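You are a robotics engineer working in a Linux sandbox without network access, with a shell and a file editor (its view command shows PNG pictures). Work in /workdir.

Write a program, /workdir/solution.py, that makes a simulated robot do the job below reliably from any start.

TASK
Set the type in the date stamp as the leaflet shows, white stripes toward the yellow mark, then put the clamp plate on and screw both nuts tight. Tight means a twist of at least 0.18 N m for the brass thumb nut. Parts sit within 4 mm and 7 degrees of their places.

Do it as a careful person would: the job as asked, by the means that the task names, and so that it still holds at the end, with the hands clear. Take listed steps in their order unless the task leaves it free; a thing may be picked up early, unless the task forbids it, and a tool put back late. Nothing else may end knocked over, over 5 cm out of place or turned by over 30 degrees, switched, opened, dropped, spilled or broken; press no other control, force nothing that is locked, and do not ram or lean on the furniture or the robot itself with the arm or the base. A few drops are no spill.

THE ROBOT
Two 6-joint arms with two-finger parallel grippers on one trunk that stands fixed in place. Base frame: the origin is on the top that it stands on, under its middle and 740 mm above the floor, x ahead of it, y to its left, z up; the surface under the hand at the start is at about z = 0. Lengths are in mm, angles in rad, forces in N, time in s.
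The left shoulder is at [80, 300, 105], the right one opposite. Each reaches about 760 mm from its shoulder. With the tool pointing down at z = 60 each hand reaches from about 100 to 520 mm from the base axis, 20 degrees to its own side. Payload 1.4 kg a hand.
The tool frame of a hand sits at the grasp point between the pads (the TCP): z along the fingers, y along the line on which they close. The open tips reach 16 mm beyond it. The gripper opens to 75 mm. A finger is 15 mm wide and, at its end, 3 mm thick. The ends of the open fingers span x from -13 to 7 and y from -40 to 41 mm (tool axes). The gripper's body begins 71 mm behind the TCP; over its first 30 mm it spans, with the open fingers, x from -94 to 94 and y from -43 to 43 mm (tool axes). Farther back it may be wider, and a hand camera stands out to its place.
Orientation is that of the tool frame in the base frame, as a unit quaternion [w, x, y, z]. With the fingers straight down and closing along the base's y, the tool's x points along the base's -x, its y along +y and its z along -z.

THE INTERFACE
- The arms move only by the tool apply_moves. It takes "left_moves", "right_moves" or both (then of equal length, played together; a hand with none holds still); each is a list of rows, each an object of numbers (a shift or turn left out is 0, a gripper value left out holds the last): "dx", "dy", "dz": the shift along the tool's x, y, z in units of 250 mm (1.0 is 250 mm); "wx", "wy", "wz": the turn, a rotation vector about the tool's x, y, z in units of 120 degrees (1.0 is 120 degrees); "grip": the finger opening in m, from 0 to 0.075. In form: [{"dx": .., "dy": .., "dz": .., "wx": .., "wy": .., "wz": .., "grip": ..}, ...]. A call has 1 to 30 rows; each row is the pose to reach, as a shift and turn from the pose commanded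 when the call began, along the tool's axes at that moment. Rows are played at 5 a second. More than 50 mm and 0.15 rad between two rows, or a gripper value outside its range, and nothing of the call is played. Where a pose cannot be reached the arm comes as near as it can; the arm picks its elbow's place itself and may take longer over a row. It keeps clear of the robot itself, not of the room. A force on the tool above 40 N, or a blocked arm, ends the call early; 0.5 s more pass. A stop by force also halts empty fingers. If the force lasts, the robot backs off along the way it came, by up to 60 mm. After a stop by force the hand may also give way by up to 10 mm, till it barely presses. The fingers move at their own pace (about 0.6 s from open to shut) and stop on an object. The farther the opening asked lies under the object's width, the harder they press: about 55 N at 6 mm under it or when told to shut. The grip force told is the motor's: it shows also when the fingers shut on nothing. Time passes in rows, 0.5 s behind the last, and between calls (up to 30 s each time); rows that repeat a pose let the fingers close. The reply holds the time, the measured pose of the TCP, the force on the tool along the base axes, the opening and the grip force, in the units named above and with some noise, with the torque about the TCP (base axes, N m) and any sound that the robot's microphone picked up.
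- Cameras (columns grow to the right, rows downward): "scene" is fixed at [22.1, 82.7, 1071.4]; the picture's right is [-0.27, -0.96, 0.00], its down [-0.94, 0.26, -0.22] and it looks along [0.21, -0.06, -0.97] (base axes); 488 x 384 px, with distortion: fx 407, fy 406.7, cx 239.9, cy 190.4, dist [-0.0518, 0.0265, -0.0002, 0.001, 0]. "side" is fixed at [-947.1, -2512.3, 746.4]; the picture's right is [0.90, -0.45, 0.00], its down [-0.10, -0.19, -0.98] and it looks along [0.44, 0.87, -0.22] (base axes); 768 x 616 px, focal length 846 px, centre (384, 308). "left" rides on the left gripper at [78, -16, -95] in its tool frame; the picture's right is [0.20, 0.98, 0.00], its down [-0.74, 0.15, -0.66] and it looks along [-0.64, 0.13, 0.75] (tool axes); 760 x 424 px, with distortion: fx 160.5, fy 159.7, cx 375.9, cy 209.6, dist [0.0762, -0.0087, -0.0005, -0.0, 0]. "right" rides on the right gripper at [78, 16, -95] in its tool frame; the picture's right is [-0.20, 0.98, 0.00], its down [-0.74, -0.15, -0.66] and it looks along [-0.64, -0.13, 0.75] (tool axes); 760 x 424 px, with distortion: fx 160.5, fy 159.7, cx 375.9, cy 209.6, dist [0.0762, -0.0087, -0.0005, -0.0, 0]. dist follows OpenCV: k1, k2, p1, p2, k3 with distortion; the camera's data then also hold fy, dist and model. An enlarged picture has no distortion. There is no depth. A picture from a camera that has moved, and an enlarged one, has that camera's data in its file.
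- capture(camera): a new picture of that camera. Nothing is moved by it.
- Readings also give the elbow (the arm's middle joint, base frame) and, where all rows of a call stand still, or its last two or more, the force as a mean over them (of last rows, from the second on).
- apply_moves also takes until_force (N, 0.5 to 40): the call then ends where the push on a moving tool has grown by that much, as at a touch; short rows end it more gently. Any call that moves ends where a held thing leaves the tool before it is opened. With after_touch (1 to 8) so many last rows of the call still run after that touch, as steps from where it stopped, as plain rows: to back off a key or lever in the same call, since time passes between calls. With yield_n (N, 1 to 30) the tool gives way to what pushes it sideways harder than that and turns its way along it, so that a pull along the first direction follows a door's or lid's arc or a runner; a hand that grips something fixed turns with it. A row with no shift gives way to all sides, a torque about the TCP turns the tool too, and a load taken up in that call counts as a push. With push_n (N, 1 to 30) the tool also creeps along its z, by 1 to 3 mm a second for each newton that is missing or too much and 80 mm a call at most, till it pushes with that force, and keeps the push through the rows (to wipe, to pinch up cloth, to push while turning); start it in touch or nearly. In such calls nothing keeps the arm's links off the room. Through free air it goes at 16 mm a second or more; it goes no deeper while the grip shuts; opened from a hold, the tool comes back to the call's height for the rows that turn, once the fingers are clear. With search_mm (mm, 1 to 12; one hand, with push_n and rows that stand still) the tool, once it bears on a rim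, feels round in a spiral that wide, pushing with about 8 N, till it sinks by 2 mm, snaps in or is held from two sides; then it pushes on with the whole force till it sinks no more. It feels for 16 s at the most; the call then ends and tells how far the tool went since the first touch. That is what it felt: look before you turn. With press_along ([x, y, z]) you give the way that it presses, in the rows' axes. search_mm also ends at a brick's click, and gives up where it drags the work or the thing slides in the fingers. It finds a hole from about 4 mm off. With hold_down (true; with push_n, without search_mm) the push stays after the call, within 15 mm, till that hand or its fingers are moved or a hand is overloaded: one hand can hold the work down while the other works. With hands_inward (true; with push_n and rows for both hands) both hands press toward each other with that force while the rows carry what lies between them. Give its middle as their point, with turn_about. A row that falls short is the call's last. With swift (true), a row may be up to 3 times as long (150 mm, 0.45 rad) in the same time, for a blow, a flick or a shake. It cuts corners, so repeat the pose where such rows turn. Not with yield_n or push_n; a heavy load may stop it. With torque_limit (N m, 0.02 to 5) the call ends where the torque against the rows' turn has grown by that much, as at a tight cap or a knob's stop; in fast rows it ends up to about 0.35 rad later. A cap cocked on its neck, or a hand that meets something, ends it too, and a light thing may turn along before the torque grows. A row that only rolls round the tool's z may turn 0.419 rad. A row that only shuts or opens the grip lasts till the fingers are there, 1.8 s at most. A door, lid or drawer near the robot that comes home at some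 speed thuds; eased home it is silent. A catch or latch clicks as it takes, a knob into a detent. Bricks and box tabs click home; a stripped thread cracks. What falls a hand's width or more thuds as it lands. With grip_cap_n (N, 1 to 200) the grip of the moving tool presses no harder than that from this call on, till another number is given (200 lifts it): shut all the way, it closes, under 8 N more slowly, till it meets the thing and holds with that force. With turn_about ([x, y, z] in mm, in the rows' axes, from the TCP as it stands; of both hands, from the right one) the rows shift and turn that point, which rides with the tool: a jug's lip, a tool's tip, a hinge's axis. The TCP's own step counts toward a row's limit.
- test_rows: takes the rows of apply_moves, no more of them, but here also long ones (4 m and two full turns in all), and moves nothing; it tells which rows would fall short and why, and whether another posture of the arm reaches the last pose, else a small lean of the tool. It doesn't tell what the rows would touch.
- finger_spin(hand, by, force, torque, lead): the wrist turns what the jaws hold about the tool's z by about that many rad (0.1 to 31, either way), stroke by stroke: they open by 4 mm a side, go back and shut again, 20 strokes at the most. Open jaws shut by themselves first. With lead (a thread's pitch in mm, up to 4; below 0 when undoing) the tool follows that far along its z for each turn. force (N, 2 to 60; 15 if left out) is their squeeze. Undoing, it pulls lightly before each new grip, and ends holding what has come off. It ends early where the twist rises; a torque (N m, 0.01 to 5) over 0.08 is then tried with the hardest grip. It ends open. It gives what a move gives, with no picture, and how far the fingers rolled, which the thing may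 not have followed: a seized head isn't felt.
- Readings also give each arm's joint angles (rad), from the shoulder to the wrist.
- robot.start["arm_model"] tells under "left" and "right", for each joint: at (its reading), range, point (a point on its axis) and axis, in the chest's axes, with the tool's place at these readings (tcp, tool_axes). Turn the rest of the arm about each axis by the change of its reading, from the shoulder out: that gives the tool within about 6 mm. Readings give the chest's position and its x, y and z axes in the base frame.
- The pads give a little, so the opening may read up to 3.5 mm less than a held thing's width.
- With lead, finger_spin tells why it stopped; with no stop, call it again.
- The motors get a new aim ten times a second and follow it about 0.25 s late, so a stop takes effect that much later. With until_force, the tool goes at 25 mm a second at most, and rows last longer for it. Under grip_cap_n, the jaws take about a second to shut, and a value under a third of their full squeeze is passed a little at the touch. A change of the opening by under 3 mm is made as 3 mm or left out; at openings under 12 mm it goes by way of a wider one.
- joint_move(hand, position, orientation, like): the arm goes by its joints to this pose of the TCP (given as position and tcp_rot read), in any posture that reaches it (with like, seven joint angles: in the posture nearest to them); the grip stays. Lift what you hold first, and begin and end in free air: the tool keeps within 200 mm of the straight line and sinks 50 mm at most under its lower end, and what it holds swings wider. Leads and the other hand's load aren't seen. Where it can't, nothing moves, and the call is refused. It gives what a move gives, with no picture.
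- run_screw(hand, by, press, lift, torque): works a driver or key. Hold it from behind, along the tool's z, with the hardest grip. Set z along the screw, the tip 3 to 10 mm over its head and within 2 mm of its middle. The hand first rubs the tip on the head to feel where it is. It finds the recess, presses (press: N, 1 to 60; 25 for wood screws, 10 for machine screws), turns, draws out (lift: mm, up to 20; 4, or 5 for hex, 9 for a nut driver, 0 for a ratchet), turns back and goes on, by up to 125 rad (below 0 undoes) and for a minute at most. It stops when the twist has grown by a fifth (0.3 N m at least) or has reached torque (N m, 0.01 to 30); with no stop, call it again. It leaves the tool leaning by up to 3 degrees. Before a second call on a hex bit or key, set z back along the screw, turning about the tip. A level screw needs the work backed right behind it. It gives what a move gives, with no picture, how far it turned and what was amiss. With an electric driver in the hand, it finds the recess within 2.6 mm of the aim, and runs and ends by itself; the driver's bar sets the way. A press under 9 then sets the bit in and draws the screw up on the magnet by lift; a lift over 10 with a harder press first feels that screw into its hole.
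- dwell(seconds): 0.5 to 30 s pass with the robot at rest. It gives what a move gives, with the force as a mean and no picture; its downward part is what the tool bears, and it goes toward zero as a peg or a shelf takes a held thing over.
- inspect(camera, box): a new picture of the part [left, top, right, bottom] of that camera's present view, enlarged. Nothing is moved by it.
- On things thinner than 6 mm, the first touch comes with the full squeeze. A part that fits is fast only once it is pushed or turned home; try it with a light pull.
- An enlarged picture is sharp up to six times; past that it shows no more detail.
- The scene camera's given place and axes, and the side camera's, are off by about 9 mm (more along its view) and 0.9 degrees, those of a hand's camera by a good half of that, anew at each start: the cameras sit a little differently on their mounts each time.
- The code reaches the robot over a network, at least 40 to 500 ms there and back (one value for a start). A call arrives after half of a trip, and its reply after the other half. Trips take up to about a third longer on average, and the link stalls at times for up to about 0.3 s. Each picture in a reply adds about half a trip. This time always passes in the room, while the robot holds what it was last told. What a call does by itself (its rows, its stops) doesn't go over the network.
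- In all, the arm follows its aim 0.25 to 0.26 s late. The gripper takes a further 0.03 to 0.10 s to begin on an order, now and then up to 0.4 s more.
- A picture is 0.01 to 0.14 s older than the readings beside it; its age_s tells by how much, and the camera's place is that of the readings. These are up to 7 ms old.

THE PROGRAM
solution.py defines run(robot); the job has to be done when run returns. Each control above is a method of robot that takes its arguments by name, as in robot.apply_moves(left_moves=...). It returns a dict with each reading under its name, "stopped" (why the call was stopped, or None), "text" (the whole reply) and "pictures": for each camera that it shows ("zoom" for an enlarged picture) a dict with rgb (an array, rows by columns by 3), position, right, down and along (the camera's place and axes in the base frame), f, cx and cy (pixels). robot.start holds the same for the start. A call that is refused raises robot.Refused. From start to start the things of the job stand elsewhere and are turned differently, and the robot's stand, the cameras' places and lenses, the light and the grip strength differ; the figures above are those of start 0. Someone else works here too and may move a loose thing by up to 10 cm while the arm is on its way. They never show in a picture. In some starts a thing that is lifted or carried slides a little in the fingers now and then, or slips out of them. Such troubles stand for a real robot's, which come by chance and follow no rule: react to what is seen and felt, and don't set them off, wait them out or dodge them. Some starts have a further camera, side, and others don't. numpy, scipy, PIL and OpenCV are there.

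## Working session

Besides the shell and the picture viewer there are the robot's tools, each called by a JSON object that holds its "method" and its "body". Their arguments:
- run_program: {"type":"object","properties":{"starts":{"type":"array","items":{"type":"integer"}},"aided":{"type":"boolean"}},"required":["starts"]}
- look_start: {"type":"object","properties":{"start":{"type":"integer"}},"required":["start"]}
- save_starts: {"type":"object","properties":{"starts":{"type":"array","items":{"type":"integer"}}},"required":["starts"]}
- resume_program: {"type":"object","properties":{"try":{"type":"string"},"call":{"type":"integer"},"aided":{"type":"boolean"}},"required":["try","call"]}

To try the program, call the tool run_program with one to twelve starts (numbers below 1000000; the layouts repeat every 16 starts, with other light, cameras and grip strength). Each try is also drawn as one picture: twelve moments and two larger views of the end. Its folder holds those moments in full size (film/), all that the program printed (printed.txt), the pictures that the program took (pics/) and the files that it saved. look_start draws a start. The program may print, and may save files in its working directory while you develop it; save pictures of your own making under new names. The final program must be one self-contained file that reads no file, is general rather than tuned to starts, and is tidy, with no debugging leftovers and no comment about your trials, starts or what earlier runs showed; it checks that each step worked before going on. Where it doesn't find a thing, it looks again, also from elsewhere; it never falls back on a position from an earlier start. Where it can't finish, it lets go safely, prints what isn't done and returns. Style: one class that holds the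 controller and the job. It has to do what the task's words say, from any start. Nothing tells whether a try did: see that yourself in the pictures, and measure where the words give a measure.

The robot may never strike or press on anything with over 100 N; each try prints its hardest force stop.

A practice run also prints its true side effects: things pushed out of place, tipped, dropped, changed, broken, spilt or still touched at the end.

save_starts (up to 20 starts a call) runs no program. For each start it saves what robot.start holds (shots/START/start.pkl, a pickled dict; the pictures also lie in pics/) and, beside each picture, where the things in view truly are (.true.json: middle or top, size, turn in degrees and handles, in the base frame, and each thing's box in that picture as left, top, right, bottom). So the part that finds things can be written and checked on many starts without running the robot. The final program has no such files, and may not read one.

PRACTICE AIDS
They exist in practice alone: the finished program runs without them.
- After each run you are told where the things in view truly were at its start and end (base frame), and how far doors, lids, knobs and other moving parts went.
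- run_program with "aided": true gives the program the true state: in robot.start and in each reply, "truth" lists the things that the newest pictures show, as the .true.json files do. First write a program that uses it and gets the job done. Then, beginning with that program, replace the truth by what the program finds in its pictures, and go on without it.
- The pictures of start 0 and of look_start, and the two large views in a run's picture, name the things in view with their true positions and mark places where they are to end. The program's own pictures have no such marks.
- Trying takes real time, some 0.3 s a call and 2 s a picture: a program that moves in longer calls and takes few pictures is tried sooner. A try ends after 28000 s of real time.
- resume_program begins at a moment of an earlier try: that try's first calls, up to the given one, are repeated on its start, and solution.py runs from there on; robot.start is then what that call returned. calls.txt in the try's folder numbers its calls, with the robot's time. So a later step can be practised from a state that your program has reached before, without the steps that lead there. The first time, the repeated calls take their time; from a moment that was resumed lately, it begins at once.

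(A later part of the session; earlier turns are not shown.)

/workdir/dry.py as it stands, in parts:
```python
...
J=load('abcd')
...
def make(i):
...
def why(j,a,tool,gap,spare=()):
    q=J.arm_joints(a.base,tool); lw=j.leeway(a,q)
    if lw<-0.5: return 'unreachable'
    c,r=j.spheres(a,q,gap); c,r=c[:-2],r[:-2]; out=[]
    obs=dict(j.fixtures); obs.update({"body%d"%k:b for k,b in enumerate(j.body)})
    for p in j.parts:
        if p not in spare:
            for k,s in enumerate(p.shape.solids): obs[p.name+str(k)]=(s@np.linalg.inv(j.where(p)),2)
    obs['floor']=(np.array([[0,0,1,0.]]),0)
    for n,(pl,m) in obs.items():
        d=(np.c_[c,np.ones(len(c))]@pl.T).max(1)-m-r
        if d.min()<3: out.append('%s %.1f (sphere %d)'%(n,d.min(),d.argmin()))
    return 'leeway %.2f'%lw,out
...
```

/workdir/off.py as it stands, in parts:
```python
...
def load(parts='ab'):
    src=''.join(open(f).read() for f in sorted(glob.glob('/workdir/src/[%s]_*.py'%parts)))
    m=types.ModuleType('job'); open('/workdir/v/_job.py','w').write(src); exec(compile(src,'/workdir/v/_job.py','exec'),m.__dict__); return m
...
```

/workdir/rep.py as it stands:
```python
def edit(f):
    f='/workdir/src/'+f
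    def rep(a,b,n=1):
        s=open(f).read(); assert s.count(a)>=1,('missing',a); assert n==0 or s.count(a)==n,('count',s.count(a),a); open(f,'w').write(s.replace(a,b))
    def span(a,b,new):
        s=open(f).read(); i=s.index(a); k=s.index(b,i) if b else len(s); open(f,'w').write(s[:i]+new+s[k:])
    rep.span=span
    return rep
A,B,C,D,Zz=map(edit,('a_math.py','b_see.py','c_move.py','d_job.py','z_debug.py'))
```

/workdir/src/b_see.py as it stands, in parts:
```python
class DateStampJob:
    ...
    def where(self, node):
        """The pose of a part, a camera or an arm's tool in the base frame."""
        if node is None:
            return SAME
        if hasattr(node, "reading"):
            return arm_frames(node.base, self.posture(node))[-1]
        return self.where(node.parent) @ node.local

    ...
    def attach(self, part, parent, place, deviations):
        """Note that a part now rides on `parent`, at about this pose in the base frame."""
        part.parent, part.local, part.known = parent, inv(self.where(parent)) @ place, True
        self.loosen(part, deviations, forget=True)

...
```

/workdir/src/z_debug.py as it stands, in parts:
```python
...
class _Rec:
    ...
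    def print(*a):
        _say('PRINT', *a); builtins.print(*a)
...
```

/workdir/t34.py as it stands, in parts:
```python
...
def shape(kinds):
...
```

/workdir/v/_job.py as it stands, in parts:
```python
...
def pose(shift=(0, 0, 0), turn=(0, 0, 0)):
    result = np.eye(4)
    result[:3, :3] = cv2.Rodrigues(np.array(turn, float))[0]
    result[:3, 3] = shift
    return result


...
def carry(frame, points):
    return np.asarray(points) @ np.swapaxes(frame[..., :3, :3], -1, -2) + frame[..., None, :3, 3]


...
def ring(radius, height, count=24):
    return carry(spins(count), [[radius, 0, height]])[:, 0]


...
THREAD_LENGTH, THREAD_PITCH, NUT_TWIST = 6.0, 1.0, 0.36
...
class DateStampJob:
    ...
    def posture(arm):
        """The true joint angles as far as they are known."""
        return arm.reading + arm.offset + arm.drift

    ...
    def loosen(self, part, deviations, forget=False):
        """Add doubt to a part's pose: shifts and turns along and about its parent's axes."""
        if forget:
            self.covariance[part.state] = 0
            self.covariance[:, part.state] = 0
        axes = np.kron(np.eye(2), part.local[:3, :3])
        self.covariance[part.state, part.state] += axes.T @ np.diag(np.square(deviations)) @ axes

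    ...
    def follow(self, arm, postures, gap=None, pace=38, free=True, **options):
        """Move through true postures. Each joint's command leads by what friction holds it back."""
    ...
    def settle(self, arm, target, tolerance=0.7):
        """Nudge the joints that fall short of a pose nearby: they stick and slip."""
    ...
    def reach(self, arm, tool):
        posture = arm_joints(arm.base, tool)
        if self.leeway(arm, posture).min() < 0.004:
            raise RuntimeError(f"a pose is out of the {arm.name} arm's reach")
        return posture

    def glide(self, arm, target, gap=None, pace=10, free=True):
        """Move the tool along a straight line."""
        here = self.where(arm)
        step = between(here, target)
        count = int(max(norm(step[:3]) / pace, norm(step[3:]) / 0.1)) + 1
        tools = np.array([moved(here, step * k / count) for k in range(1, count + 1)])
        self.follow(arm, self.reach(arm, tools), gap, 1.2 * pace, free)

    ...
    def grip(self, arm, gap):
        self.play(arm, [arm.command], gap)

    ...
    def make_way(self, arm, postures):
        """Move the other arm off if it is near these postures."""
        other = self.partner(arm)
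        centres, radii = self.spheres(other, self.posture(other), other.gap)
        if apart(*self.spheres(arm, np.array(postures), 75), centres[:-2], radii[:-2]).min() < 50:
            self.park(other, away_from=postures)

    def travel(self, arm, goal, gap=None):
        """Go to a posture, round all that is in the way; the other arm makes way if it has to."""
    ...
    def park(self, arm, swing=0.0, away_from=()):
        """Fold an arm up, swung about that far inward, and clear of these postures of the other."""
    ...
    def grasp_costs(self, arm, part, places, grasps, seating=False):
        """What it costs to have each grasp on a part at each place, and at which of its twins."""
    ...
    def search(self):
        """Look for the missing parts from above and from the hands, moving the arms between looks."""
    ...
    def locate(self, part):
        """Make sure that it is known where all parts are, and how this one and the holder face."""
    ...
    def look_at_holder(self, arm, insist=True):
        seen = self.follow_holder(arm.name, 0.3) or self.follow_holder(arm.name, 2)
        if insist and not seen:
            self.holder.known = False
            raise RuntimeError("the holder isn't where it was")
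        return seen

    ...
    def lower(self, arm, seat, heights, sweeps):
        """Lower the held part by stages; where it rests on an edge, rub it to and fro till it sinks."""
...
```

View /workdir/v/m.png

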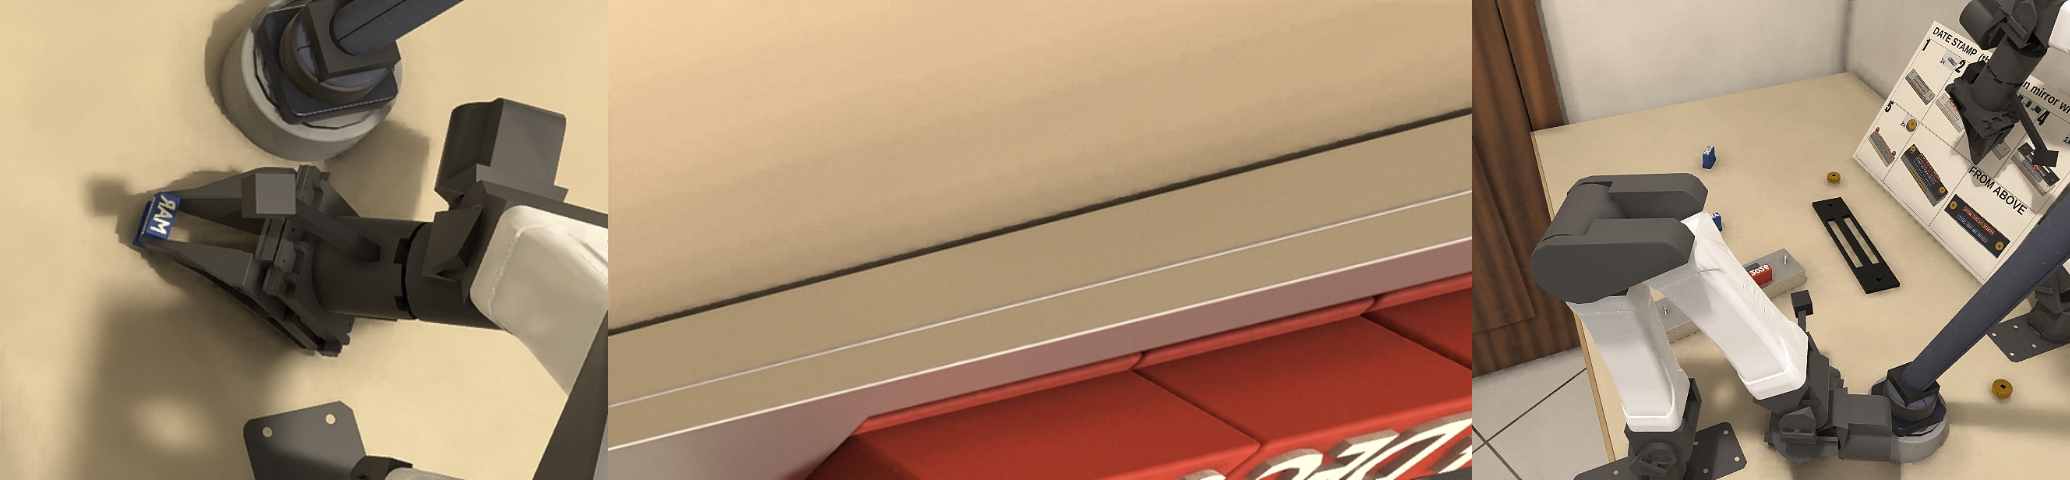

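```bash
cd /workdir; cat > t45.py <<'E'
from dry import *
import glob
np.set_printoptions(linewidth=200,precision=1,suppress=True)
rows=[]
for f in sorted(glob.glob('runs/0[23]*/log.pkl')):
    try: log=pickle.load(open(f,'rb'))[0]
    except Exception: continue
    for k,(n,kw,r) in enumerate(log):
        if n!='apply_moves' or 'refused' in r: continue
        h='left' if 'left_moves' in kw else 'right'
        R=Rotation.from_quat(np.roll(r[h+'_tcp_rot'],-1)).as_matrix(); p=np.array(r[h+'_position'])
        a=min(p[2]+R[2]@(-94,y,-71) for y in (-43,43)); b=min(p[2]+R[2]@(-94,y,-51) for y in (-43,43))
        if b<12: rows.append((b,a,f.split('/')[1],k,h,p[2],np.degrees(np.arcsin(R[2,0])),r[h+'_finger_gap'],r[h+'_contact_force'],r[h+'_moment']))
for r in sorted(rows)[:60]: print('%.1f %.1f %s %d %s z %.1f lean %.0f gap %.0f %s %s'%r)
print(len(rows))
E
python3 t45.py
```

```text
-4.3 11.0 032_start69 539 right z 17.5 lean 40 gap 24 [6.3, -7.8, 17.6] [-1.34, -1.17, -0.12]
-4.1 11.2 032_start69 538 right z 17.4 lean 40 gap 34 [6.5, -7.7, 19.5] [-1.77, -1.23, 0.06]
-3.1 12.3 032_start69 537 right z 18.0 lean 40 gap 34 [1.1, -6.3, 13.0] [-0.92, -0.65, -0.01]
-2.5 12.8 032_start69 536 right z 19.8 lean 40 gap 34 [2.6, -2.7, 2.8] [-0.2, -0.16, 0.06]
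-2.0 13.3 032_start69 540 right z 19.6 lean 40 gap 24 [2.2, -3.1, -1.9] [-0.06, -0.03, 0.08]
-1.9 12.8 038_start101 509 left z 25.1 lean 43 gap 25 [2.5, 1.6, 4.5] [0.62, -0.23, -0.09]
-1.7 11.9 038_start99 317 left z 35.2 lean 47 gap 40 [4.4, 3.8, 10.6] [0.44, -1.35, 0.6]
-1.7 11.9 038_start99 318 left z 35.2 lean 47 gap 40 [4.6, 4.5, 10.2] [0.42, -1.21, 0.53]
-1.6 12.0 038_start99 316 left z 35.4 lean 47 gap 40 [3.0, 3.1, 5.5] [0.16, -0.88, 0.4]
-1.3 13.4 038_start101 510 left z 25.4 lean 43 gap 38 [0.3, 0.6, 0.1] [-0.02, 0.01, -0.04]
0.5 10.1 036_start87 8 left z 20.6 lean 4 gap 0 [-11.9, 4.1, 1.6] [0.0, 0.03, 0.08]
1.5 16.1 032_start69 546 right z 29.6 lean 43 gap 24 [3.2, -0.5, 3.1] [-0.24, -0.25, -0.08]
1.6 15.1 039_start99 28 left z 38.4 lean 47 gap 27 [-2.3, 2.5, 10.8] [1.15, 1.17, 0.46]
1.7 15.2 039_start99 27 left z 38.5 lean 47 gap 27 [-2.0, -0.9, 6.4] [0.33, 0.26, 0.19]
2.1 15.4 038_start99 303 left z 39.2 lean 48 gap 27 [-5.0, 11.9, 22.8] [1.52, 2.88, -1.14]
2.2 16.9 032_start69 547 right z 30.3 lean 43 gap 37 [0.9, -0.1, 0.5] [-0.03, -0.02, -0.03]
2.3 15.9 039_start99 45 left z 37.8 lean 47 gap 27 [2.5, 0.0, 8.1] [0.41, 0.88, -0.34]
2.5 16.0 039_start99 46 left z 38.4 lean 47 gap 27 [0.2, 5.0, 14.4] [0.7, 1.65, -0.56]
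2.5 16.1 039_start99 44 left z 37.9 lean 47 gap 27 [-0.7, -1.2, 3.5] [0.16, 0.51, -0.09]
2.5 17.1 038_start101 500 left z 29.9 lean 43 gap 42 [2.7, -1.8, 11.0] [1.11, -0.88, 0.06]
2.6 15.9 038_start99 292 left z 39.5 lean 48 gap 27 [-7.7, 13.1, 23.3] [1.38, 2.74, -1.32]
2.7 17.3 038_start101 501 left z 29.8 lean 43 gap 25 [3.1, -2.1, 11.6] [1.11, -0.86, 0.12]
2.8 16.1 038_start99 302 left z 40.4 lean 48 gap 27 [-5.4, 3.7, 8.1] [0.54, 0.83, -0.22]
2.8 16.2 038_start99 286 left z 39.7 lean 48 gap 27 [1.6, -0.1, -0.1] [-0.02, 0.02, -0.01]
2.8 16.1 038_start99 297 left z 40.4 lean 48 gap 27 [-0.3, -0.2, -0.3] [-0.03, 0.02, -0.04]
2.9 17.5 038_start101 499 left z 29.7 lean 43 gap 42 [-4.6, 10.5, 7.0] [0.58, -0.54, 0.02]
3.5 18.1 038_start101 498 left z 30.9 lean 43 gap 42 [6.5, -7.1, 9.1] [1.0, -0.67, -0.11]
3.6 17.0 038_start99 291 left z 40.6 lean 48 gap 27 [-7.4, 6.9, 13.2] [0.8, 1.71, -0.75]
3.7 13.1 036_start87 9 left z 24.5 lean 4 gap 0 [-9.6, 6.3, 1.2] [0.0, -0.04, -0.07]
3.7 16.9 038_start99 304 left z 40.3 lean 49 gap 39 [-5.3, 13.8, 25.8] [1.38, 2.97, -1.6]
3.7 18.5 032_start69 545 right z 30.5 lean 42 gap 24 [2.7, 0.8, 1.0] [-0.06, -0.05, 0.05]
3.8 17.4 039_start99 43 left z 38.6 lean 47 gap 27 [-0.6, 2.3, 0.4] [-0.07, -0.09, -0.05]
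3.9 18.5 038_start101 502 left z 31.3 lean 43 gap 25 [-5.4, 10.8, -0.6] [-0.06, 0.05, 0.04]
4.0 17.5 039_start99 35 left z 40.2 lean 48 gap 27 [-2.8, 2.3, 4.6] [0.2, 0.59, -0.24]
4.0 17.5 039_start99 36 left z 40.2 lean 48 gap 27 [-1.1, 3.5, 9.0] [0.48, 1.12, -0.47]
4.0 17.5 039_start99 37 left z 40.2 lean 48 gap 27 [-1.5, 6.1, 15.3] [0.76, 1.73, -0.74]
4.1 17.6 039_start99 7 left z 39.5 lean 47 gap 27 [-1.6, 1.9, 6.3] [0.45, 0.84, -0.34]
4.2 17.7 039_start99 8 left z 39.6 lean 47 gap 27 [-3.2, 4.1, 9.8] [0.57, 1.33, -0.53]
4.2 17.7 039_start99 26 left z 41.0 lean 47 gap 27 [-1.9, -0.5, 2.7] [0.13, 0.0, 0.22]
4.4 19.0 038_start101 497 left z 31.6 lean 43 gap 42 [3.7, -5.3, 5.2] [0.6, -0.39, -0.04]
4.6 19.3 038_start101 495 left z 30.8 lean 43 gap 42 [4.7, -6.4, 2.1] [0.28, -0.09, -0.09]
4.6 17.9 039_start99 19 left z 41.5 lean 48 gap 27 [0.4, 2.6, 9.8] [0.54, 1.2, -0.56]
4.7 19.4 038_start101 496 left z 31.9 lean 43 gap 42 [1.4, 0.3, 1.2] [0.06, -0.02, -0.05]
4.9 19.6 038_start101 508 left z 31.7 lean 43 gap 25 [0.3, 1.3, 2.0] [0.15, -0.01, -0.06]
5.2 18.6 039_start99 18 left z 42.0 lean 48 gap 27 [-0.2, 0.1, 1.8] [0.03, -0.06, 0.03]
6.4 19.9 039_start99 6 left z 41.8 lean 47 gap 27 [-1.5, 1.6, 1.9] [0.08, 0.02, 0.01]
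6.7 20.2 039_start99 34 left z 42.9 lean 48 gap 27 [-1.0, -0.6, 2.0] [0.01, -0.1, -0.02]
7.0 16.6 036_start87 7 left z 26.7 lean 4 gap 0 [-12.1, 4.3, 1.6] [-0.03, -0.09, -0.05]
7.8 21.4 039_start99 25 left z 44.6 lean 47 gap 27 [-2.0, -1.5, 3.5] [0.27, 0.14, 0.35]
7.9 19.7 033_start87 424 left z 20.2 lean 5 gap 0 [5.5, -4.1, -1.5] [0.03, 0.12, -0.05]
8.0 21.5 039_start99 42 left z 43.4 lean 47 gap 27 [0.4, -0.9, 1.2] [0.03, -0.06, -0.05]
8.1 21.5 039_start99 17 left z 44.5 lean 48 gap 27 [-2.6, -2.3, 0.5] [0.07, -0.08, 0.04]
8.5 23.6 032_start69 535 right z 31.7 lean 41 gap 34 [1.7, -1.4, -0.8] [-0.03, 0.04, 0.03]
9.2 22.7 039_start99 5 left z 44.6 lean 47 gap 27 [0.8, 1.6, 1.7] [0.08, 0.05, -0.02]
9.3 24.4 032_start69 533 right z 32.2 lean 41 gap 34 [0.5, -2.0, 2.2] [0.0, 0.08, 0.09]
9.4 22.9 039_start99 33 left z 45.6 lean 48 gap 27 [-2.4, 0.6, 1.3] [-0.01, -0.03, 0.03]
9.5 22.6 036_start87 45 right z 15.6 lean 4 gap 0 [11.7, 6.0, -1.8] [-0.06, 0.05, -0.1]
9.8 22.8 036_start87 27 right z 16.2 lean 4 gap 0 [6.6, 3.3, -0.8] [-0.03, 0.02, -0.08]
10.3 23.9 039_start99 24 left z 47.1 lean 47 gap 27 [-3.1, -1.7, 3.2] [0.29, 0.14, 0.37]
10.8 24.2 039_start99 16 left z 47.0 lean 48 gap 27 [-3.1, -0.4, 0.2] [0.05, -0.06, 0.06]
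62
```

```bash
cd /workdir; cat > t46.py <<'E'
import glob,re,numpy as np
for f in sorted(glob.glob('runs/03[2-8]*/trace.txt')):
    L=[l for l in open(f) if 'REPLY' not in l]
    for i,l in enumerate(L):
        if '> start_nut' in l:
            miss=[];turn=None;zs=[];res='';lean=None
            for m in L[max(0,i-6):i]:
                pass
            for m in L[i+1:]:
                if ' hold ' in m and lean is None:
                    v=np.array(re.findall(r'-?[\d.]+',m.split('hold')[1]),float)
                    from scipy.spatial.transform import Rotation
                    R=Rotation.from_rotvec(np.radians(v[3:6])).as_matrix(); lean=np.degrees(np.arcsin(R[2,0]))
                if 'miss nut' in m and turn is None: miss.append(np.array(re.findall(r'-?[\d.]+',m.split('[')[1]),float)[:3])
                if 'follow' in m:
                    z=float(re.findall(r'-?[\d.]+',m.split('[')[1])[2]); F=eval(m.split(' F ')[1].split(' M ')[0])
                    zs.append((z,F[2]))
                if 'TURN' in m or 'ended early' in m: turn=len(zs); n=m.split()[5] if 'TURN' in m else 'X'
                if 'Trouble' in m: res=m.split('Trouble:')[1].strip(); break
                if '> tighten' in m: res='ok'; break
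            rise=(zs[turn][0]-zs[turn-1][0], zs[turn][1]) if turn and len(zs)>turn else None
            print(f.split('/')[1],'lean %s'%(lean and round(lean)),'miss',' '.join('%.1f/%.1f'%(np.hypot(*m[:2]),m[2]) for m in miss),'| sink %.1f rise %.1f F %.1f'%(zs[turn-1][0]-zs[turn-3][0],*rise) if rise else '',res)
E
python3 t46.py
```

```text
032_start64 lean 0 miss 1.3/6.0 | sink -0.5 rise 0.5 F -8.9 ok
032_start64 lean 0 miss 0.3/7.3 1.8/5.7 | sink -0.9 rise 0.3 F -7.8 ok
032_start66 lean 12 miss 1.3/5.7 | sink 1.1 rise 1.3 F -8.9 ok
032_start66 lean 0 miss 0.9/4.3 | sink 0.4 rise 0.5 F -8.7 ok
032_start68 lean None miss   the nut 1 isn't in the fingers as it should be.
032_start68 lean None miss   the nut 1 isn't in the fingers as it should be.
032_start68 lean None miss   the nut 1 isn't in the fingers as it should be.
032_start68 lean None miss   the nut 1 isn't in the fingers as it should be.
032_start68 lean 5 miss 1.2/4.7 | sink -1.7 rise 6.4 F -1.4 nut 1 didn't take the thread.
032_start68 lean 4 miss 1.0/5.7 | sink -2.6 rise 6.5 F -1.9 nut 1 didn't take the thread.
032_start68 lean 4 miss 0.4/4.8 | sink -3.6 rise 0.2 F -8.9 ok
032_start68 lean None miss   the nut 2 isn't in the fingers as it should be.
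032_start68 lean None miss   the nut 2 isn't in the fingers as it should be.
032_start68 lean None miss   the nut 2 isn't in the fingers as it should be.
032_start68 lean None miss   the nut 2 isn't in the fingers as it should be.
032_start68 lean None miss   the nut 2 isn't in the fingers as it should be.
032_start68 lean None miss   the nut 2 isn't in the fingers as it should be.
032_start68 lean None miss   the nut 2 isn't in the fingers as it should be.
032_start69 lean 0 miss 0.4/5.0 | sink -0.4 rise 0.1 F -9.1 ok
032_start69 lean 0 miss 0.6/5.3 | sink 0.1 rise 0.5 F -9.4 ok
032_start70 lean 0 miss 1.1/9.1 2.9/9.1 2.6/9.1 | sink -1.2 rise 5.1 F -2.3 nut 1 didn't take the thread.
032_start70 lean None miss   the holder isn't where it was.
032_start70 lean 0 miss 2.1/4.5 | sink -1.4 rise 0.6 F -8.2 ok
032_start70 lean 1 miss 0.3/7.3 0.6/5.1 | sink 0.3 rise 0.4 F -8.1 ok
032_start72 lean 0 miss 1.4/5.9 | sink -1.1 rise 0.6 F -7.6 ok
032_start72 lean None miss   the left arm stopped short (stopped in row 6 (left hand): the held thing left the tool; the commanded pose is now the measured one).
032_start72 lean 12 miss   the stud isn't where it should be.
032_start72 lean None miss   the nut 2 isn't in the fingers as it should be.
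032_start72 lean 12 miss   the stud isn't where it should be.
032_start72 lean 12 miss   the stud isn't where it should be.
032_start72 lean 12 miss   the stud isn't where it should be.
032_start72 lean 12 miss   the stud isn't where it should be.
032_start72 lean 12 miss   the stud isn't where it should be.
032_start73 lean None miss   the holder isn't where it was.
032_start73 lean 0 miss 0.8/5.4 | sink -1.8 rise 0.5 F -7.8 ok
032_start73 lean 25 miss   the stud isn't where it should be.
032_start73 lean 25 miss   the stud isn't where it should be.
032_start73 lean 25 miss   the stud isn't where it should be.
032_start73 lean 25 miss   the stud isn't where it should be.
032_start73 lean 25 miss   the stud isn't where it should be.
032_start73 lean 25 miss   the stud isn't where it should be.
032_start73 lean 25 miss   the stud isn't where it should be.
032_start73 lean 25 miss   the stud isn't where it should be.
032_start73 lean 25 miss   the stud isn't where it should be.
032_start76 lean 0 miss 0.8/4.5 | sink -1.0 rise 0.6 F -10.0 ok
032_start76 lean -11 miss 2.3/5.2 | sink -3.6 rise 0.8 F -2.5 ok
033_start84 lean 0 miss 1.5/5.2 | sink 0.9 rise 0.3 F -9.5 ok
033_start84 lean -1 miss 0.5/5.0 | sink 0.6 rise 0.6 F -10.3 ok
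033_start88 lean 0 miss 1.2/5.0 | sink -1.6 rise 0.2 F -8.2 ok
033_start88 lean 11 miss 1.5/6.2 | sink -5.2 rise 0.5 F -7.9 ok
033_start90 lean 0 miss 0.5/6.9 | sink -2.5 rise 0.8 F -8.9 ok
033_start90 lean -1 miss 1.4/4.8 | sink 0.3 rise 0.6 F -8.3 ok
033_start91 lean 0 miss 0.6/5.3 | sink 0.3 rise 0.4 F -8.5 ok
033_start91 lean 0 miss 0.8/7.5 0.8/7.8 1.0/7.8 | sink -2.7 rise 0.4 F -7.8 ok
033_start92 lean 0 miss   the stud isn't where it should be.
033_start92 lean 0 miss 1.3/8.9 1.5/9.5 3.3/9.2 | sink 0.5 rise 7.0 F -2.9 nut 1 didn't take the thread.
033_start92 lean 0 miss 0.6/9.6 3.2/9.7 2.1/9.7 | sink 0.0 rise 6.2 F -3.3 nut 1 didn't take the thread.
033_start92 lean 0 miss   the stud isn't where it should be.
033_start92 lean 0 miss 0.7/9.1 0.8/9.4 2.8/9.6 | sink -0.2 rise 6.1 F -3.5 nut 1 didn't take the thread.
033_start92 lean 0 miss   the stud isn't where it should be.
033_start92 lean 0 miss   the stud isn't where it should be.
033_start92 lean 0 miss 1.0/9.8 0.9/9.7 1.8/10.1 | sink -0.5 rise 6.6 F -2.3 nut 1 didn't take the thread.
033_start92 lean 0 miss   the stud isn't where it should be.
033_start94 lean -25 miss 0.4/5.4 | sink -0.7 rise 1.6 F -9.4 ok
033_start94 lean 0 miss 1.4/4.5 | sink 0.3 rise 0.8 F -7.7 ok
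033_start95 lean 0 miss 0.4/5.1 | sink -0.2 rise 0.4 F -8.4 ok
033_start95 lean 0 miss 0.8/9.1 0.7/9.5 0.8/9.2 | sink 1.0 rise 4.6 F -3.4 nut 2 didn't take the thread.
033_start95 lean 0 miss 0.9/5.0 | sink -0.3 rise 0.6 F -9.3 ok
036_start87 lean 0 miss 1.1/3.6 | sink -1.0 rise 0.4 F -8.3 ok
036_start87 lean -24 miss 2.0/9.3 0.4/5.8 | sink -0.1 rise 0.6 F -4.3 ok
037_start92 lean 0 miss 0.9/5.3 | sink -0.6 rise 0.4 F -9.5 ok
037_start92 lean -12 miss 1.0/8.1 2.0/5.0 | sink -3.3 rise 0.5 F -6.1 ok
038_start101 lean 0 miss 0.8/5.0 | sink 0.0 rise 0.4 F -9.3 ok
038_start101 lean -1 miss 1.3/5.3 | sink 1.6 rise 0.4 F -7.2 ok
038_start102 lean 1 miss 0.6/6.2 | sink -1.9 rise 0.3 F -7.9 ok
038_start102 lean 0 miss 1.2/6.4 | sink -1.6 rise 0.6 F -9.0 ok
038_start103 lean -1 miss 2.1/7.6 0.8/8.0 2.6/8.0 | sink -0.8 rise 4.6 F -3.3 nut 1 didn't take the thread.
038_start103 lean -1 miss 0.5/5.6 | sink -1.9 rise 0.3 F -10.6 ok
038_start103 lean -24 miss 2.5/11.3 3.2/8.2 2.7/8.3 | sink -0.2 rise 0.3 F -5.0 ok
038_start104 lean 0 miss 1.1/4.7 | sink 0.4 rise 0.8 F -7.8 ok
038_start104 lean 11 miss 1.0/6.6 | sink -4.3 rise 0.5 F -9.0 ok
038_start105 lean 0 miss 1.6/5.2 | sink -0.6 rise 1.0 F -6.9 ok
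038_start105 lean -42 miss 2.7/10.1 3.1/10.4 2.1/10.7 | sink -0.3 rise -1.3 F -3.9 ok
038_start106 lean 0 miss 0.7/4.8 | sink -1.3 rise 0.5 F -7.0 ok
038_start106 lean -1 miss 0.5/5.4 | sink 0.1 rise 0.3 F -7.4 ok
038_start108 lean 0 miss 0.3/6.0 | sink -1.1 rise 0.8 F -10.7 ok
038_start108 lean -12 miss 1.8/4.7 | sink -8.2 rise 0.3 F -4.3 ok
038_start109 lean -1 miss 0.9/8.6 0.4/6.3 | sink 0.1 rise 0.4 F -7.7 ok
038_start109 lean 0 miss 0.8/4.9 | sink -0.4 rise 0.7 F -7.2 ok
038_start111 lean 0 miss 1.7/4.5 | sink 0.2 rise 0.5 F -8.5 ok
038_start111 lean 0 miss 0.9/5.1 | sink 0.5 rise 0.4 F -6.6 ok
038_start96 lean 0 miss 0.8/5.1 | sink -0.2 rise 0.9 F -10.9 ok
038_start96 lean 0 miss 0.4/5.8 | sink -0.1 rise 0.3 F -7.6 ok
038_start97 lean 0 miss 0.3/5.8 | sink -0.8 rise 0.5 F -7.8 ok
038_start97 lean -12 miss 1.1/4.4 | sink -1.4 rise 0.5 F -5.4 ok
038_start99 lean 0 miss 4.5/7.5 2.9/7.5 2.0/7.2 | sink -0.2 rise 5.9 F -1.6 nut 1 didn't take the thread.
038_start99 lean -1 miss 1.2/4.1 | sink -0.5 rise 0.3 F -9.1 ok
038_start99 lean 0 miss 0.9/5.4 | sink 0.4 rise 0.9 F -10.2 ok
```

```bash
cd /workdir; awk '$1+0>=514 && $1+0<=524' runs/038_start105/trace.txt | grep -v " fit " | cut -c1-260; cat dryall.sh; cat dry2.py
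```

```text
 515 p166  706.9     settle right [1.  0.2 1.9] [-0.1 -0.   0.1] lag [  4.  22.   4.   1. -17.   2.]
 516 p166  710.8     follow right [130.6 207.3  65.4] err [-1.1  1.6  5.6] mrad [ 1. -8. -5. -1.  6.  4.] [1 0 1 0 1 1] gap 25.1 F [4.1, 5.3, 2.1] M 0.01
 516 p166  710.8    miss nut 2 [ 1.36 -1.66 10.67 -0.67 -0.24 -0.05]
 517 p166  714.3     follow right [119.9 206.3  65.7] err [1.6 2.  2. ] mrad [-1. -1. -1. -9. -5. -7.] [1 1 0 1 0 1] gap 25.1 F [0.4, -7.7, -0.2] M 0.07
 518 p166  715.8   REPLY apply_moves ['right hand out of reach, approached as far as the arm can: row 4 (row 4: the arm would meet the other arm; short by 1.0 mm and 0.105 rad)']
 519 p166  716.7   REPLY joint_move ['the right forearm leant on something, up to 7 N']
 519 p166  716.7 PRINT The first turn ended early: the right arm stopped short.
 520 p166  717.6     follow right [115.9 206.6  64.4] err [-0.8 -1.2 -4.1] mrad [ 1.  4.  7. -3.  1. -0.] [1 0 0 1 0 1] gap 25.1 F [0.1, -4.5, -3.9] M -0.01
 521 p166  718.5     follow right [116.9 207.8  63. ] err [ 0.2 -0.   0.5] mrad [-0. -2.  3. -3. -1.  1.] [1 0 1 0 0 1] gap 25.1 F [-1.7, 9.5, 1.3] M -0.04
 522 p166  719.6     grip right 38 37.6
 523 p166  721.1     follow right [116.7 207.6  99.9] err [ 0.  -0.1 -3. ] mrad [ -0.   1.  11. -12.   0.  -0.] [1 0 0 1 0 1] gap 38.0 F [0.5, -0.2, -3.2] M -0.03
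 524 p167  721.1    holder right True [228.6 198.    0.3   0.2  -0.1 173.9]
(python3 dry.py 0 1 2 3 4 5 6 7 > d1.txt 2>&1 &  python3 dry.py 8 9 10 11 12 13 14 15 > d2.txt 2>&1; wait); cat d1.txt d2.txt | uniq -c | cut -c5-330
# random rigid variations of the known layouts, kinematic dry run
import dry
from dry import *
base_truth=dry.truth
def variant(i,seed):
    rng=np.random.default_rng(seed); tr=base_truth(i)
    for _ in range(500):
        a=rng.uniform(-.3,.3); d=rng.uniform(-70,70,2); Rm=np.array([[np.cos(a),-np.sin(a)],[np.sin(a),np.cos(a)]]); out=[]; ok=True
        for t in tr:
            t=dict(t); c=Rm@(np.array(t['centre'][:2])-(280,50))+(280,50)+d; t['centre']=[*c,t['centre'][2]]
            small=not any(k in t['name'] for k in('leaflet','holder','plate'))
            t['yaw']=t['yaw']+np.degrees(a)+(rng.uniform(-180,180) if small else 0); out.append(t)
            if 'leaflet' in t['name']:
                continue
            pts=c[None] if small else c+np.outer([-1,-.5,0,.5,1],122*np.array([np.cos(np.radians(t['yaw'])),np.sin(np.radians(t['yaw']))]))
            for p in pts:
                r=[np.hypot(p[0]-60,p[1]-s*300) for s in(1,-1)]
                if min(r)<130 or min(r)>(700 if small else 560) or np.hypot(*p)<115 or p[0]<-20: ok=False
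        if ok: return out
    return tr
for seed in range(int(sys.argv[1]),int(sys.argv[2])):
    i=seed%16; tr=variant(i,seed); dry.truth=lambda k:tr
    t0=time.time(); j,R=make(i); j.random=np.random.default_rng(seed)
    try:
        for a in j.arms: j.park(a)
        for a in j.arms*2: st=j.viewpoint([a],j.loose(),np.ones(len(j.loose()))); j.travel(a,st.posture,75); j.park(a)
        h=j.where(j.holder); j.survey=lambda:None; j.run()
    except RuntimeError as e: print('FAIL',e)
    print('#',seed,i,'sim %.0f cpu %.0f'%(R.t,time.time()-t0),'holder',h[:2,3].round(),np.degrees(np.arctan2(h[1,0],h[0,0])).round(),len(j.moves),' '.join(j.moves),flush=True)
```

```bash
cd /workdir; python3 - <<'E'
from rep import *
A("""(-34, -58, 14),
              (-64, -60, 14)]""","""(-34, -58, 14),
              (-60, -60, 14), (-83, -62, 16)]""")
B("""for x in (50, 95, 140, 185)] + [(15, 0, 35, 48)])""","""for x in (50, 95, 140, 185)] + [(8, 0, 32, 55)])""")
B("""        self.fixtures["wall"] = (np.array([[0, -1, 0, 100]]) @ inv(place), 12)
""","""        for slant in (-0.05, 0.05):    # the leaflet may stand a little askew
            self.fixtures["wall", slant] = (np.array([[slant, -1, 0, 102]]) @ inv(place), 12)
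""")
B("unlikely += -0.5 if","unlikely += -0.3 if")
E
grep -n "unlikely" src/b_see.py; sed -i "s/out.append('%s %.1f (sphere %d)'%(n,/out.append('%s %.1f (sphere %d)'%(str(n),/" dry.py; bash dryall.sh
```

```text
492:                unlikely = 0.2 * (place[2, 2] < 0.9 and not part.upset)
494:                    unlikely += -0.3 if part in self.nuts else 0.05
495:                trials.append((fit.support - 0.1 * misfit - unlikely, part, place, fit))
  1 The type is set and both nuts are tight.
  1 0 sim 393 cpu 10 17 redday:r24 redday:r0 redmon:l0 redyea:r11 redyea:r0 redwor:l0 blueda:r0 bluemo:r0 blueye:l0 bluewo:r0 clampp:r0 nut1:r0 r27/0 r36/0 nut2:r0 r27/0 r35/0
  1 The type is set and both nuts are tight.
  1 1 sim 365 cpu 6 16 redday:r0 redmon:l0 redyea:r0 redwor:r12 blueda:l0 bluemo:r0 blueye:r0 bluewo:r0 bluewo:r0 clampp:l0 nut1:l0 l27/0 l29/0 nut2:r0 r27/0 r35/0
  1 The type is set and both nuts are tight.
  1 2 sim 354 cpu 9 16 redday:l0 redmon:l0 redyea:l0 redwor:l0 blueda:l42 blueda:l0 bluemo:l0 blueye:l11 bluewo:l0 clampp:l0 nut1:l0 l27/0 l35/0 nut2:l0 l27/0 l35/0
  1 The type is set and both nuts are tight.
  1 3 sim 457 cpu 24 21 redday:l0 redmon:r24 redmon:l0 redyea:l24 redyea:l0 redwor:r42 redwor:l0 blueda:l0 bluemo:r12 bluemo:l0 PUSH:r50 [-14.  69.   0.] blueye:l42 blueye:l0 bluewo:l12 clampp:r20 nut1:r0 r27/0 l35/0 nut2:l0 l27/0 l36/0
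  1 Trouble: there is no room to take the red year block.
  1 The type is set and both nuts are tight.
  1 4 sim 375 cpu 11 17 redday:l0 redmon:l12 redyea:l0 redyea:l11 redwor:l24 redwor:l0 blueda:l0 bluemo:l11 blueye:l0 bluewo:l11 clampp:l0 nut1:l0 l27/0 l36/0 nut2:l0 l27/0 l35/0
  1 The type is set and both nuts are tight.
  1 5 sim 419 cpu 22 18 redday:r0 redmon:l0 redyea:r11 redwor:l0 redwor:l0 blueda:l11 bluemo:r0 blueye:r24 blueye:r0 bluewo:r0 clampp:r0 nut1:l0 l27/0 l36/0 nut2:r34 nut2:r0 r24/0 l29/0
  1 The type is set and both nuts are tight.
  1 6 sim 385 cpu 11 16 redday:l0 redmon:l0 redyea:l24 redyea:l0 redwor:l0 blueda:l0 bluemo:l0 blueye:l0 bluewo:l11 clampp:l0 nut1:l0 l27/0 l35/0 nut2:l0 l27/0 l35/0
  1 The type is set and both nuts are tight.
  1 7 sim 454 cpu 30 21 redday:r0 redmon:l24 redyea:l24 redwor:r42 redwor:r0 blueda:l11 bluemo:r12 bluemo:r11 blueye:l42 blueye:r11 bluewo:r0 clampp:r0 PUSH:l60 [-38. -92.   0.] PUSH:r55 [-14. -69.   0.] nut1:r42 nut1:r0 r27/0 l35/0 nut2:r24 r18/23 r18/24
  1 The type is set and both nuts are tight.
  1 8 sim 411 cpu 20 19 redday:r11 redday:l0 redmon:l0 redyea:l0 redyea:l0 redwor:l0 blueda:l11 bluemo:l0 blueye:l24 blueye:l0 bluewo:l0 bluewo:l0 clampp:l0 nut1:l0 l27/0 l36/0 nut2:l18 l9/17 l9/18
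  1 The type is set and both nuts are tight.
  1 9 sim 373 cpu 21 18 redday:l12 redmon:l24 redmon:l0 redyea:r0 redyea:l0 redwor:l0 blueda:l0 bluemo:l11 blueye:l42 blueye:l0 bluewo:l0 clampp:l0 nut1:l0 l27/0 l35/0 nut2:l18 l6/18 l7/18
  1 The type is set and both nuts are tight.
  1 10 sim 345 cpu 7 16 redday:l0 redmon:l0 redyea:l0 redwor:l11 blueda:l24 blueda:l0 bluemo:l0 blueye:l11 bluewo:l0 clampp:l0 nut1:l0 l27/0 l35/0 nut2:l0 l27/0 l36/0
  1 The type is set and both nuts are tight.
  1 11 sim 403 cpu 11 18 redday:r42 redday:l0 redmon:l0 redyea:r11 redyea:l0 redwor:l0 blueda:l0 bluemo:l0 blueye:l0 bluewo:r0 bluewo:l0 clampp:l0 nut1:l0 l27/0 l35/0 nut2:l0 l27/0 l35/0
  1 The type is set and both nuts are tight.
  1 12 sim 359 cpu 9 15 redday:r11 redmon:r0 redyea:r0 redwor:r0 blueda:l0 bluemo:l0 blueye:l0 bluewo:r0 clampp:l0 nut1:l12 l14/11 l15/11 nut2:r0 r27/0 r36/0
  1 The type is set and both nuts are tight.
  1 13 sim 381 cpu 7 16 redday:l0 redmon:l0 redmon:l0 redyea:l0 redwor:l0 blueda:l0 bluemo:l0 blueye:l0 bluewo:l0 clampp:l0 nut1:l0 l27/0 l35/0 nut2:l11 l27/12 l36/0
  1 The type is set and both nuts are tight.
  1 14 sim 420 cpu 20 18 redday:l24 redday:l0 redmon:l0 redyea:l0 redwor:l12 blueda:l42 blueda:l0 bluemo:r11 bluemo:l0 blueye:l0 bluewo:l0 clampp:l0 nut1:l24 l27/24 l35/0 nut2:l0 l27/0 l35/0
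  1 The type is set and both nuts are tight.
  1 15 sim 365 cpu 8 16 redday:l0 redmon:l0 redyea:l0 redwor:l0 blueda:l0 bluemo:l0 blueye:l42 blueye:l0 bluewo:l11 clampp:l0 nut1:l0 l27/0 l36/0 nut2:l0 l27/0 l35/0
```

```bash
cd /workdir; cat > t47.py <<'E'
import glob,re,numpy as np
from scipy.spatial.transform import Rotation
for f in sorted(glob.glob('runs/03[2-8]*/trace.txt')):
    L=[l for l in open(f) if 'REPLY' not in l]
    for i,l in enumerate(L):
        if 'identify brass' in l:
            fits=[]
            for m in L[i-1::-1]:
                if ' fit nut' not in m: break
                g=re.search(r'(\w+) sup ([\d.]+) share ([\d.]+) surp ([\d.]+)',m); fits.append(g.groups() if g else None)
            up=None
            if 'None' not in l:
                v=np.array(re.findall(r'-?[\d.]+',l.split('[')[2].split(']')[0]),float); up=Rotation.from_rotvec(np.radians(v[3:])).as_matrix()[2,2]
            good=[x for x in fits if x and float(x[1])>.75]
            if (up is not None and up<.9) or len(good)>1: print(f.split('/')[1],l.split()[0],'up',up and round(up,1),[x and ' '.join(x) for x in fits[::-1]])
E
python3 t47.py | cut -c1-170 | awk '{print}' | tail -70
```

```text
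032_start64 54 up 1.0 ['left 1.07 1.00 0.2', 'left 0.96 1.00 0.4']
032_start73 45 up 1.0 ['right 1.08 1.00 0.4', 'right 0.78 1.00 1.8']
038_start101 481 up -1.0 ['right 0.95 1.00 0.1', 'right 0.78 1.00 1.3']
038_start105 453 up -1.0 ['left 0.92 1.00 0.0', 'left 0.79 1.00 1.1', 'left 0.65 1.00 5.5']
```

```bash
cd /workdir; sed -i 's/unlikely += -0.3 if/unlikely += -0.15 if/' src/b_see.py; cat > t48.py <<'E'
from dry import *
np.set_printoptions(linewidth=200,precision=1,suppress=True)
for lay in range(16):
    j,R=make(lay)
    for a in j.arms: j.park(a)
    H=j.where(j.holder)
    for p in j.blocks+[j.plate]: j.attach(p,j.holder,H@p.places[0],[1]*6)
    nut=j.nuts[0]; out=[]; t0=time.time()
    for s in np.vstack([np.zeros(3),J.ring(35,0,12)]):
        j.holder.local=J.pose(s)@H
        seats=j.where(j.holder)@np.array(nut.places)
        c=np.min([j.grasp_costs(a,nut,seats,nut.shape.grasps,True)[0] for a in j.arms],(0,2))
        out.append(c)
    out=np.array(out); print(lay,out[0],out[1:].sum(1),'%.1fs'%(time.time()-t0))
E
python3 t48.py
```

```text
0 [0.1 0.1] [0.1 0.1 0.1 0.1 0.1 0.1 0.1 0.1 0.1 0.1 0.1 0.1] 0.2s
1 [0.1 0.1] [0.1 0.2 0.2 0.1 0.6 0.7 0.6 0.1 0.1 0.1 0.1 0.1] 0.2s
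2 [0. 0.] [0.1 0.1 0.1 0.1 0.1 0.1 0.1 0.1 0.1 0.1 0.1 0.1] 0.2s
3 [0.1 0. ] [0.1 0.1 0.1 0.1 0.1 0.1 0.1 0.1 0.1 0.1 0.1 0.1] 0.2s
4 [0. 0.] [0.1 0.1 0.1 0.1 0.1 0.1 0.1 0.1 0.1 0.1 0.1 0.1] 0.2s
5 [0.1 0. ] [0.1 0.1 0.1 0.1 0.5 1.8 1.7 0.2 0.1 0.1 0.1 0.1] 0.3s
6 [0. 0.] [0.1 0.1 0.1 0.1 0.1 0.1 0.1 0.1 0.1 0.1 0.1 0.1] 0.3s
7 [1.5 0.1] [5.4 5.4 5.3 1.9 1.5 1.5 1.  0.6 0.6 1.5 1.5 2.4] 0.2s
8 [0.  2.2] [0.1 0.1 2.3 inf inf inf 5.7 2.7 0.5 0.1 0.1 0.1] 0.2s
9 [0.  2.4] [0.1 1.4 inf inf inf inf 5.7 3.  0.5 0.1 0.1 0.1] 0.2s
10 [0. 0.] [0.1 0.1 0.1 0.1 0.1 0.1 0.1 0.1 0.1 0.1 0.1 0.1] 0.2s
11 [0.  0.1] [0.1 0.1 0.1 0.1 0.1 0.1 0.1 0.1 0.1 0.1 0.1 0.1] 0.2s
12 [0.  0.4] [0.1 0.2 0.2 0.2 0.9 0.4 0.4 0.1 0.1 0.1 0.1 0.1] 0.3s
13 [0. 0.] [0.1 0.1 0.1 0.1 0.1 0.1 0.1 0.1 0.1 0.1 0.1 0.1] 0.2s
14 [0.1 0. ] [0.1 0.1 0.1 0.1 0.1 0.1 0.1 0.1 0.1 0.1 0.1 0.1] 0.2s
15 [0. 0.] [0.1 0.1 0.1 0.1 0.1 0.1 0.1 0.1 0.1 0.1 0.1 0.1] 0.2s
```

```bash
cd /workdir; python3 - <<'E'
from rep import *
D("""        self.grip(arm, gap)
        self.attach(arm.held, parent, place, deviations)
        arm.held = None
""","""        self.attach(arm.held, parent, place, deviations)
        arm.held = None
        self.grip(arm, gap)
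""")
D("""        self.travel(arm, self.reach(arm, pose(4 * Z) @ place @ inv(part.local) @ pose(-38 * Z)))
        if check:""","""        part.failures.append((arm.name, place @ inv(part.local)))
        self.travel(arm, self.reach(arm, pose(4 * Z) @ place @ inv(part.local) @ pose(-38 * Z)))
        if check:""")
D("""        self.glide(arm, target @ pose(-42 * Z), pace=14)

    def lay_aside""","""        self.glide(arm, target @ pose(-42 * Z), pace=14)
        part.failures.pop()

    def lay_aside""")
D("arm.held is not None and arm.gap < arm.width - 4:","arm.held is not None and abs(arm.gap - arm.width) > 4:")
D("""        self.lower(arm, seat, [THREAD_LENGTH - 1], [(0, 3, 0), (3, 0, 0)])
""","""        sunk = self.lower(arm, seat, [THREAD_LENGTH - 1], [(0, 3, 0), (3, 0, 0)])
""")
D("""        except RuntimeError as trouble:
            print(f"The first turn ended early: {trouble}.")
""","""        except RuntimeError as trouble:
            if not sunk:
                raise
            print(f"The first turn ended early: {trouble}.")
""")
D("""    def widest_stroke(self""",'''    def stud_costs(self, shift):
        """With the holder shifted: what it costs to get at both studs, and to hold it with each grasp."""
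        holder, nut = self.holder, self.nuts[0]
        start = holder.local
        holder.local = pose(shift) @ start
        seats = holder.local @ np.array(nut.places)
        studs = [self.grasp_costs(arm, nut, seats, nut.shape.grasps, True)[0] for arm in self.arms]
        holds = [self.grasp_costs(arm, holder, holder.local[None], holder.shape.grasps)[0][0] for arm in self.arms]
        foot = carry(holder.local, holder.shape.point * (1, 1, 0.25))
        room = self.room(foot, np.zeros(len(foot)), [holder, self.plate, *self.blocks])
        holder.local = start
        return np.min(studs, (0, 2)).sum(), np.array(holds) + 0.1 * max(15 - room, 0) * any(shift)

    def shift_holder(self):
        """Slide the holder a little way if a stud stands where no hand gets at it from above."""
        holder = self.holder
        holder.shoves += 1
        shifts = np.vstack([np.zeros(3), ring(22, 0, 12), ring(34, 0, 12)])
        studs, holds = map(np.array, zip(*map(self.stud_costs, shifts)))
        costs = (studs + norm(shifts, axis=1) / 200)[:, None, None] + holds + holds[0]
        best, side, choice = np.unravel_index(costs.argmin(), costs.shape)
        if not costs.min() < studs[0] - 0.5:
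            return
        arm, tool = self.arms[side], holder.shape.grasps[choice].tool
        self.make_way(arm, [self.reach(arm, pose(shifts[best]) @ holder.local @ tool)])
        self.travel(arm, self.reach(arm, holder.local @ tool @ pose(-42 * Z)), 75)
        self.look_at_holder(arm)
        self.settle(arm, holder.local @ tool @ pose(-36 * Z), 1)
        self.glide(arm, holder.local @ tool, pace=5)
        self.grip(arm, 0)
        gripped = self.where(arm)
        try:
            self.glide(arm, pose(shifts[best]) @ gripped, pace=3, free=False)
        finally:
            holder.local = pose((self.where(arm) - gripped)[:3, 3] * (1, 1, 0)) @ holder.local
            self.loosen(holder, (2, 2, 0, 0, 0, 0.03))
        self.follow(arm, [self.posture(arm)], 75, free=False)
        self.rise(arm, 42)
        self.look_at_holder(arm)

    def widest_stroke(self''')
D("""                self.locate(part)
                move, arm""","""                self.locate(part)
                if part in self.nuts and not self.holder.shoves:
                    self.shift_holder()
                move, arm""")
Zz("'lay_aside', 'roam')","'lay_aside', 'roam', 'shift_holder')")
E
python3 dry.py 7 8 9 12
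```

```text
The type is set and both nuts are tight.
7 sim 454 cpu 23 21 redday:r0 redmon:l24 redyea:l24 redwor:r42 redwor:r0 blueda:l11 bluemo:r12 bluemo:r11 blueye:l42 blueye:r11 bluewo:r0 clampp:r0 PUSH:l60 [-38. -92.   0.] PUSH:r55 [-14. -69.   0.] nut1:r42 nut1:r0 r27/0 l35/0 nut2:r24 r18/23 r18/24
The type is set and both nuts are tight.
8 sim 431 cpu 6 19 redday:r11 redday:l0 redmon:l0 redyea:l0 redyea:l0 redwor:l0 blueda:l11 bluemo:l0 blueye:l24 blueye:l0 bluewo:l0 bluewo:l0 clampp:l0 nut1:l0 l27/0 l35/0 nut2:l0 l14/0 l32/18
The type is set and both nuts are tight.
9 sim 393 cpu 5 18 redday:l12 redmon:l24 redmon:l0 redyea:r0 redyea:l0 redwor:l0 blueda:l0 bluemo:l11 blueye:l42 blueye:l0 bluewo:l0 clampp:l0 nut1:l0 l27/0 l35/0 nut2:l0 l13/0 l31/18
The type is set and both nuts are tight.
12 sim 359 cpu 4 15 redday:r11 redmon:r0 redyea:r0 redwor:r0 blueda:l0 bluemo:l0 blueye:l0 bluewo:r0 clampp:l0 nut1:l12 l14/11 l15/11 nut2:r0 r27/0 r36/0
```

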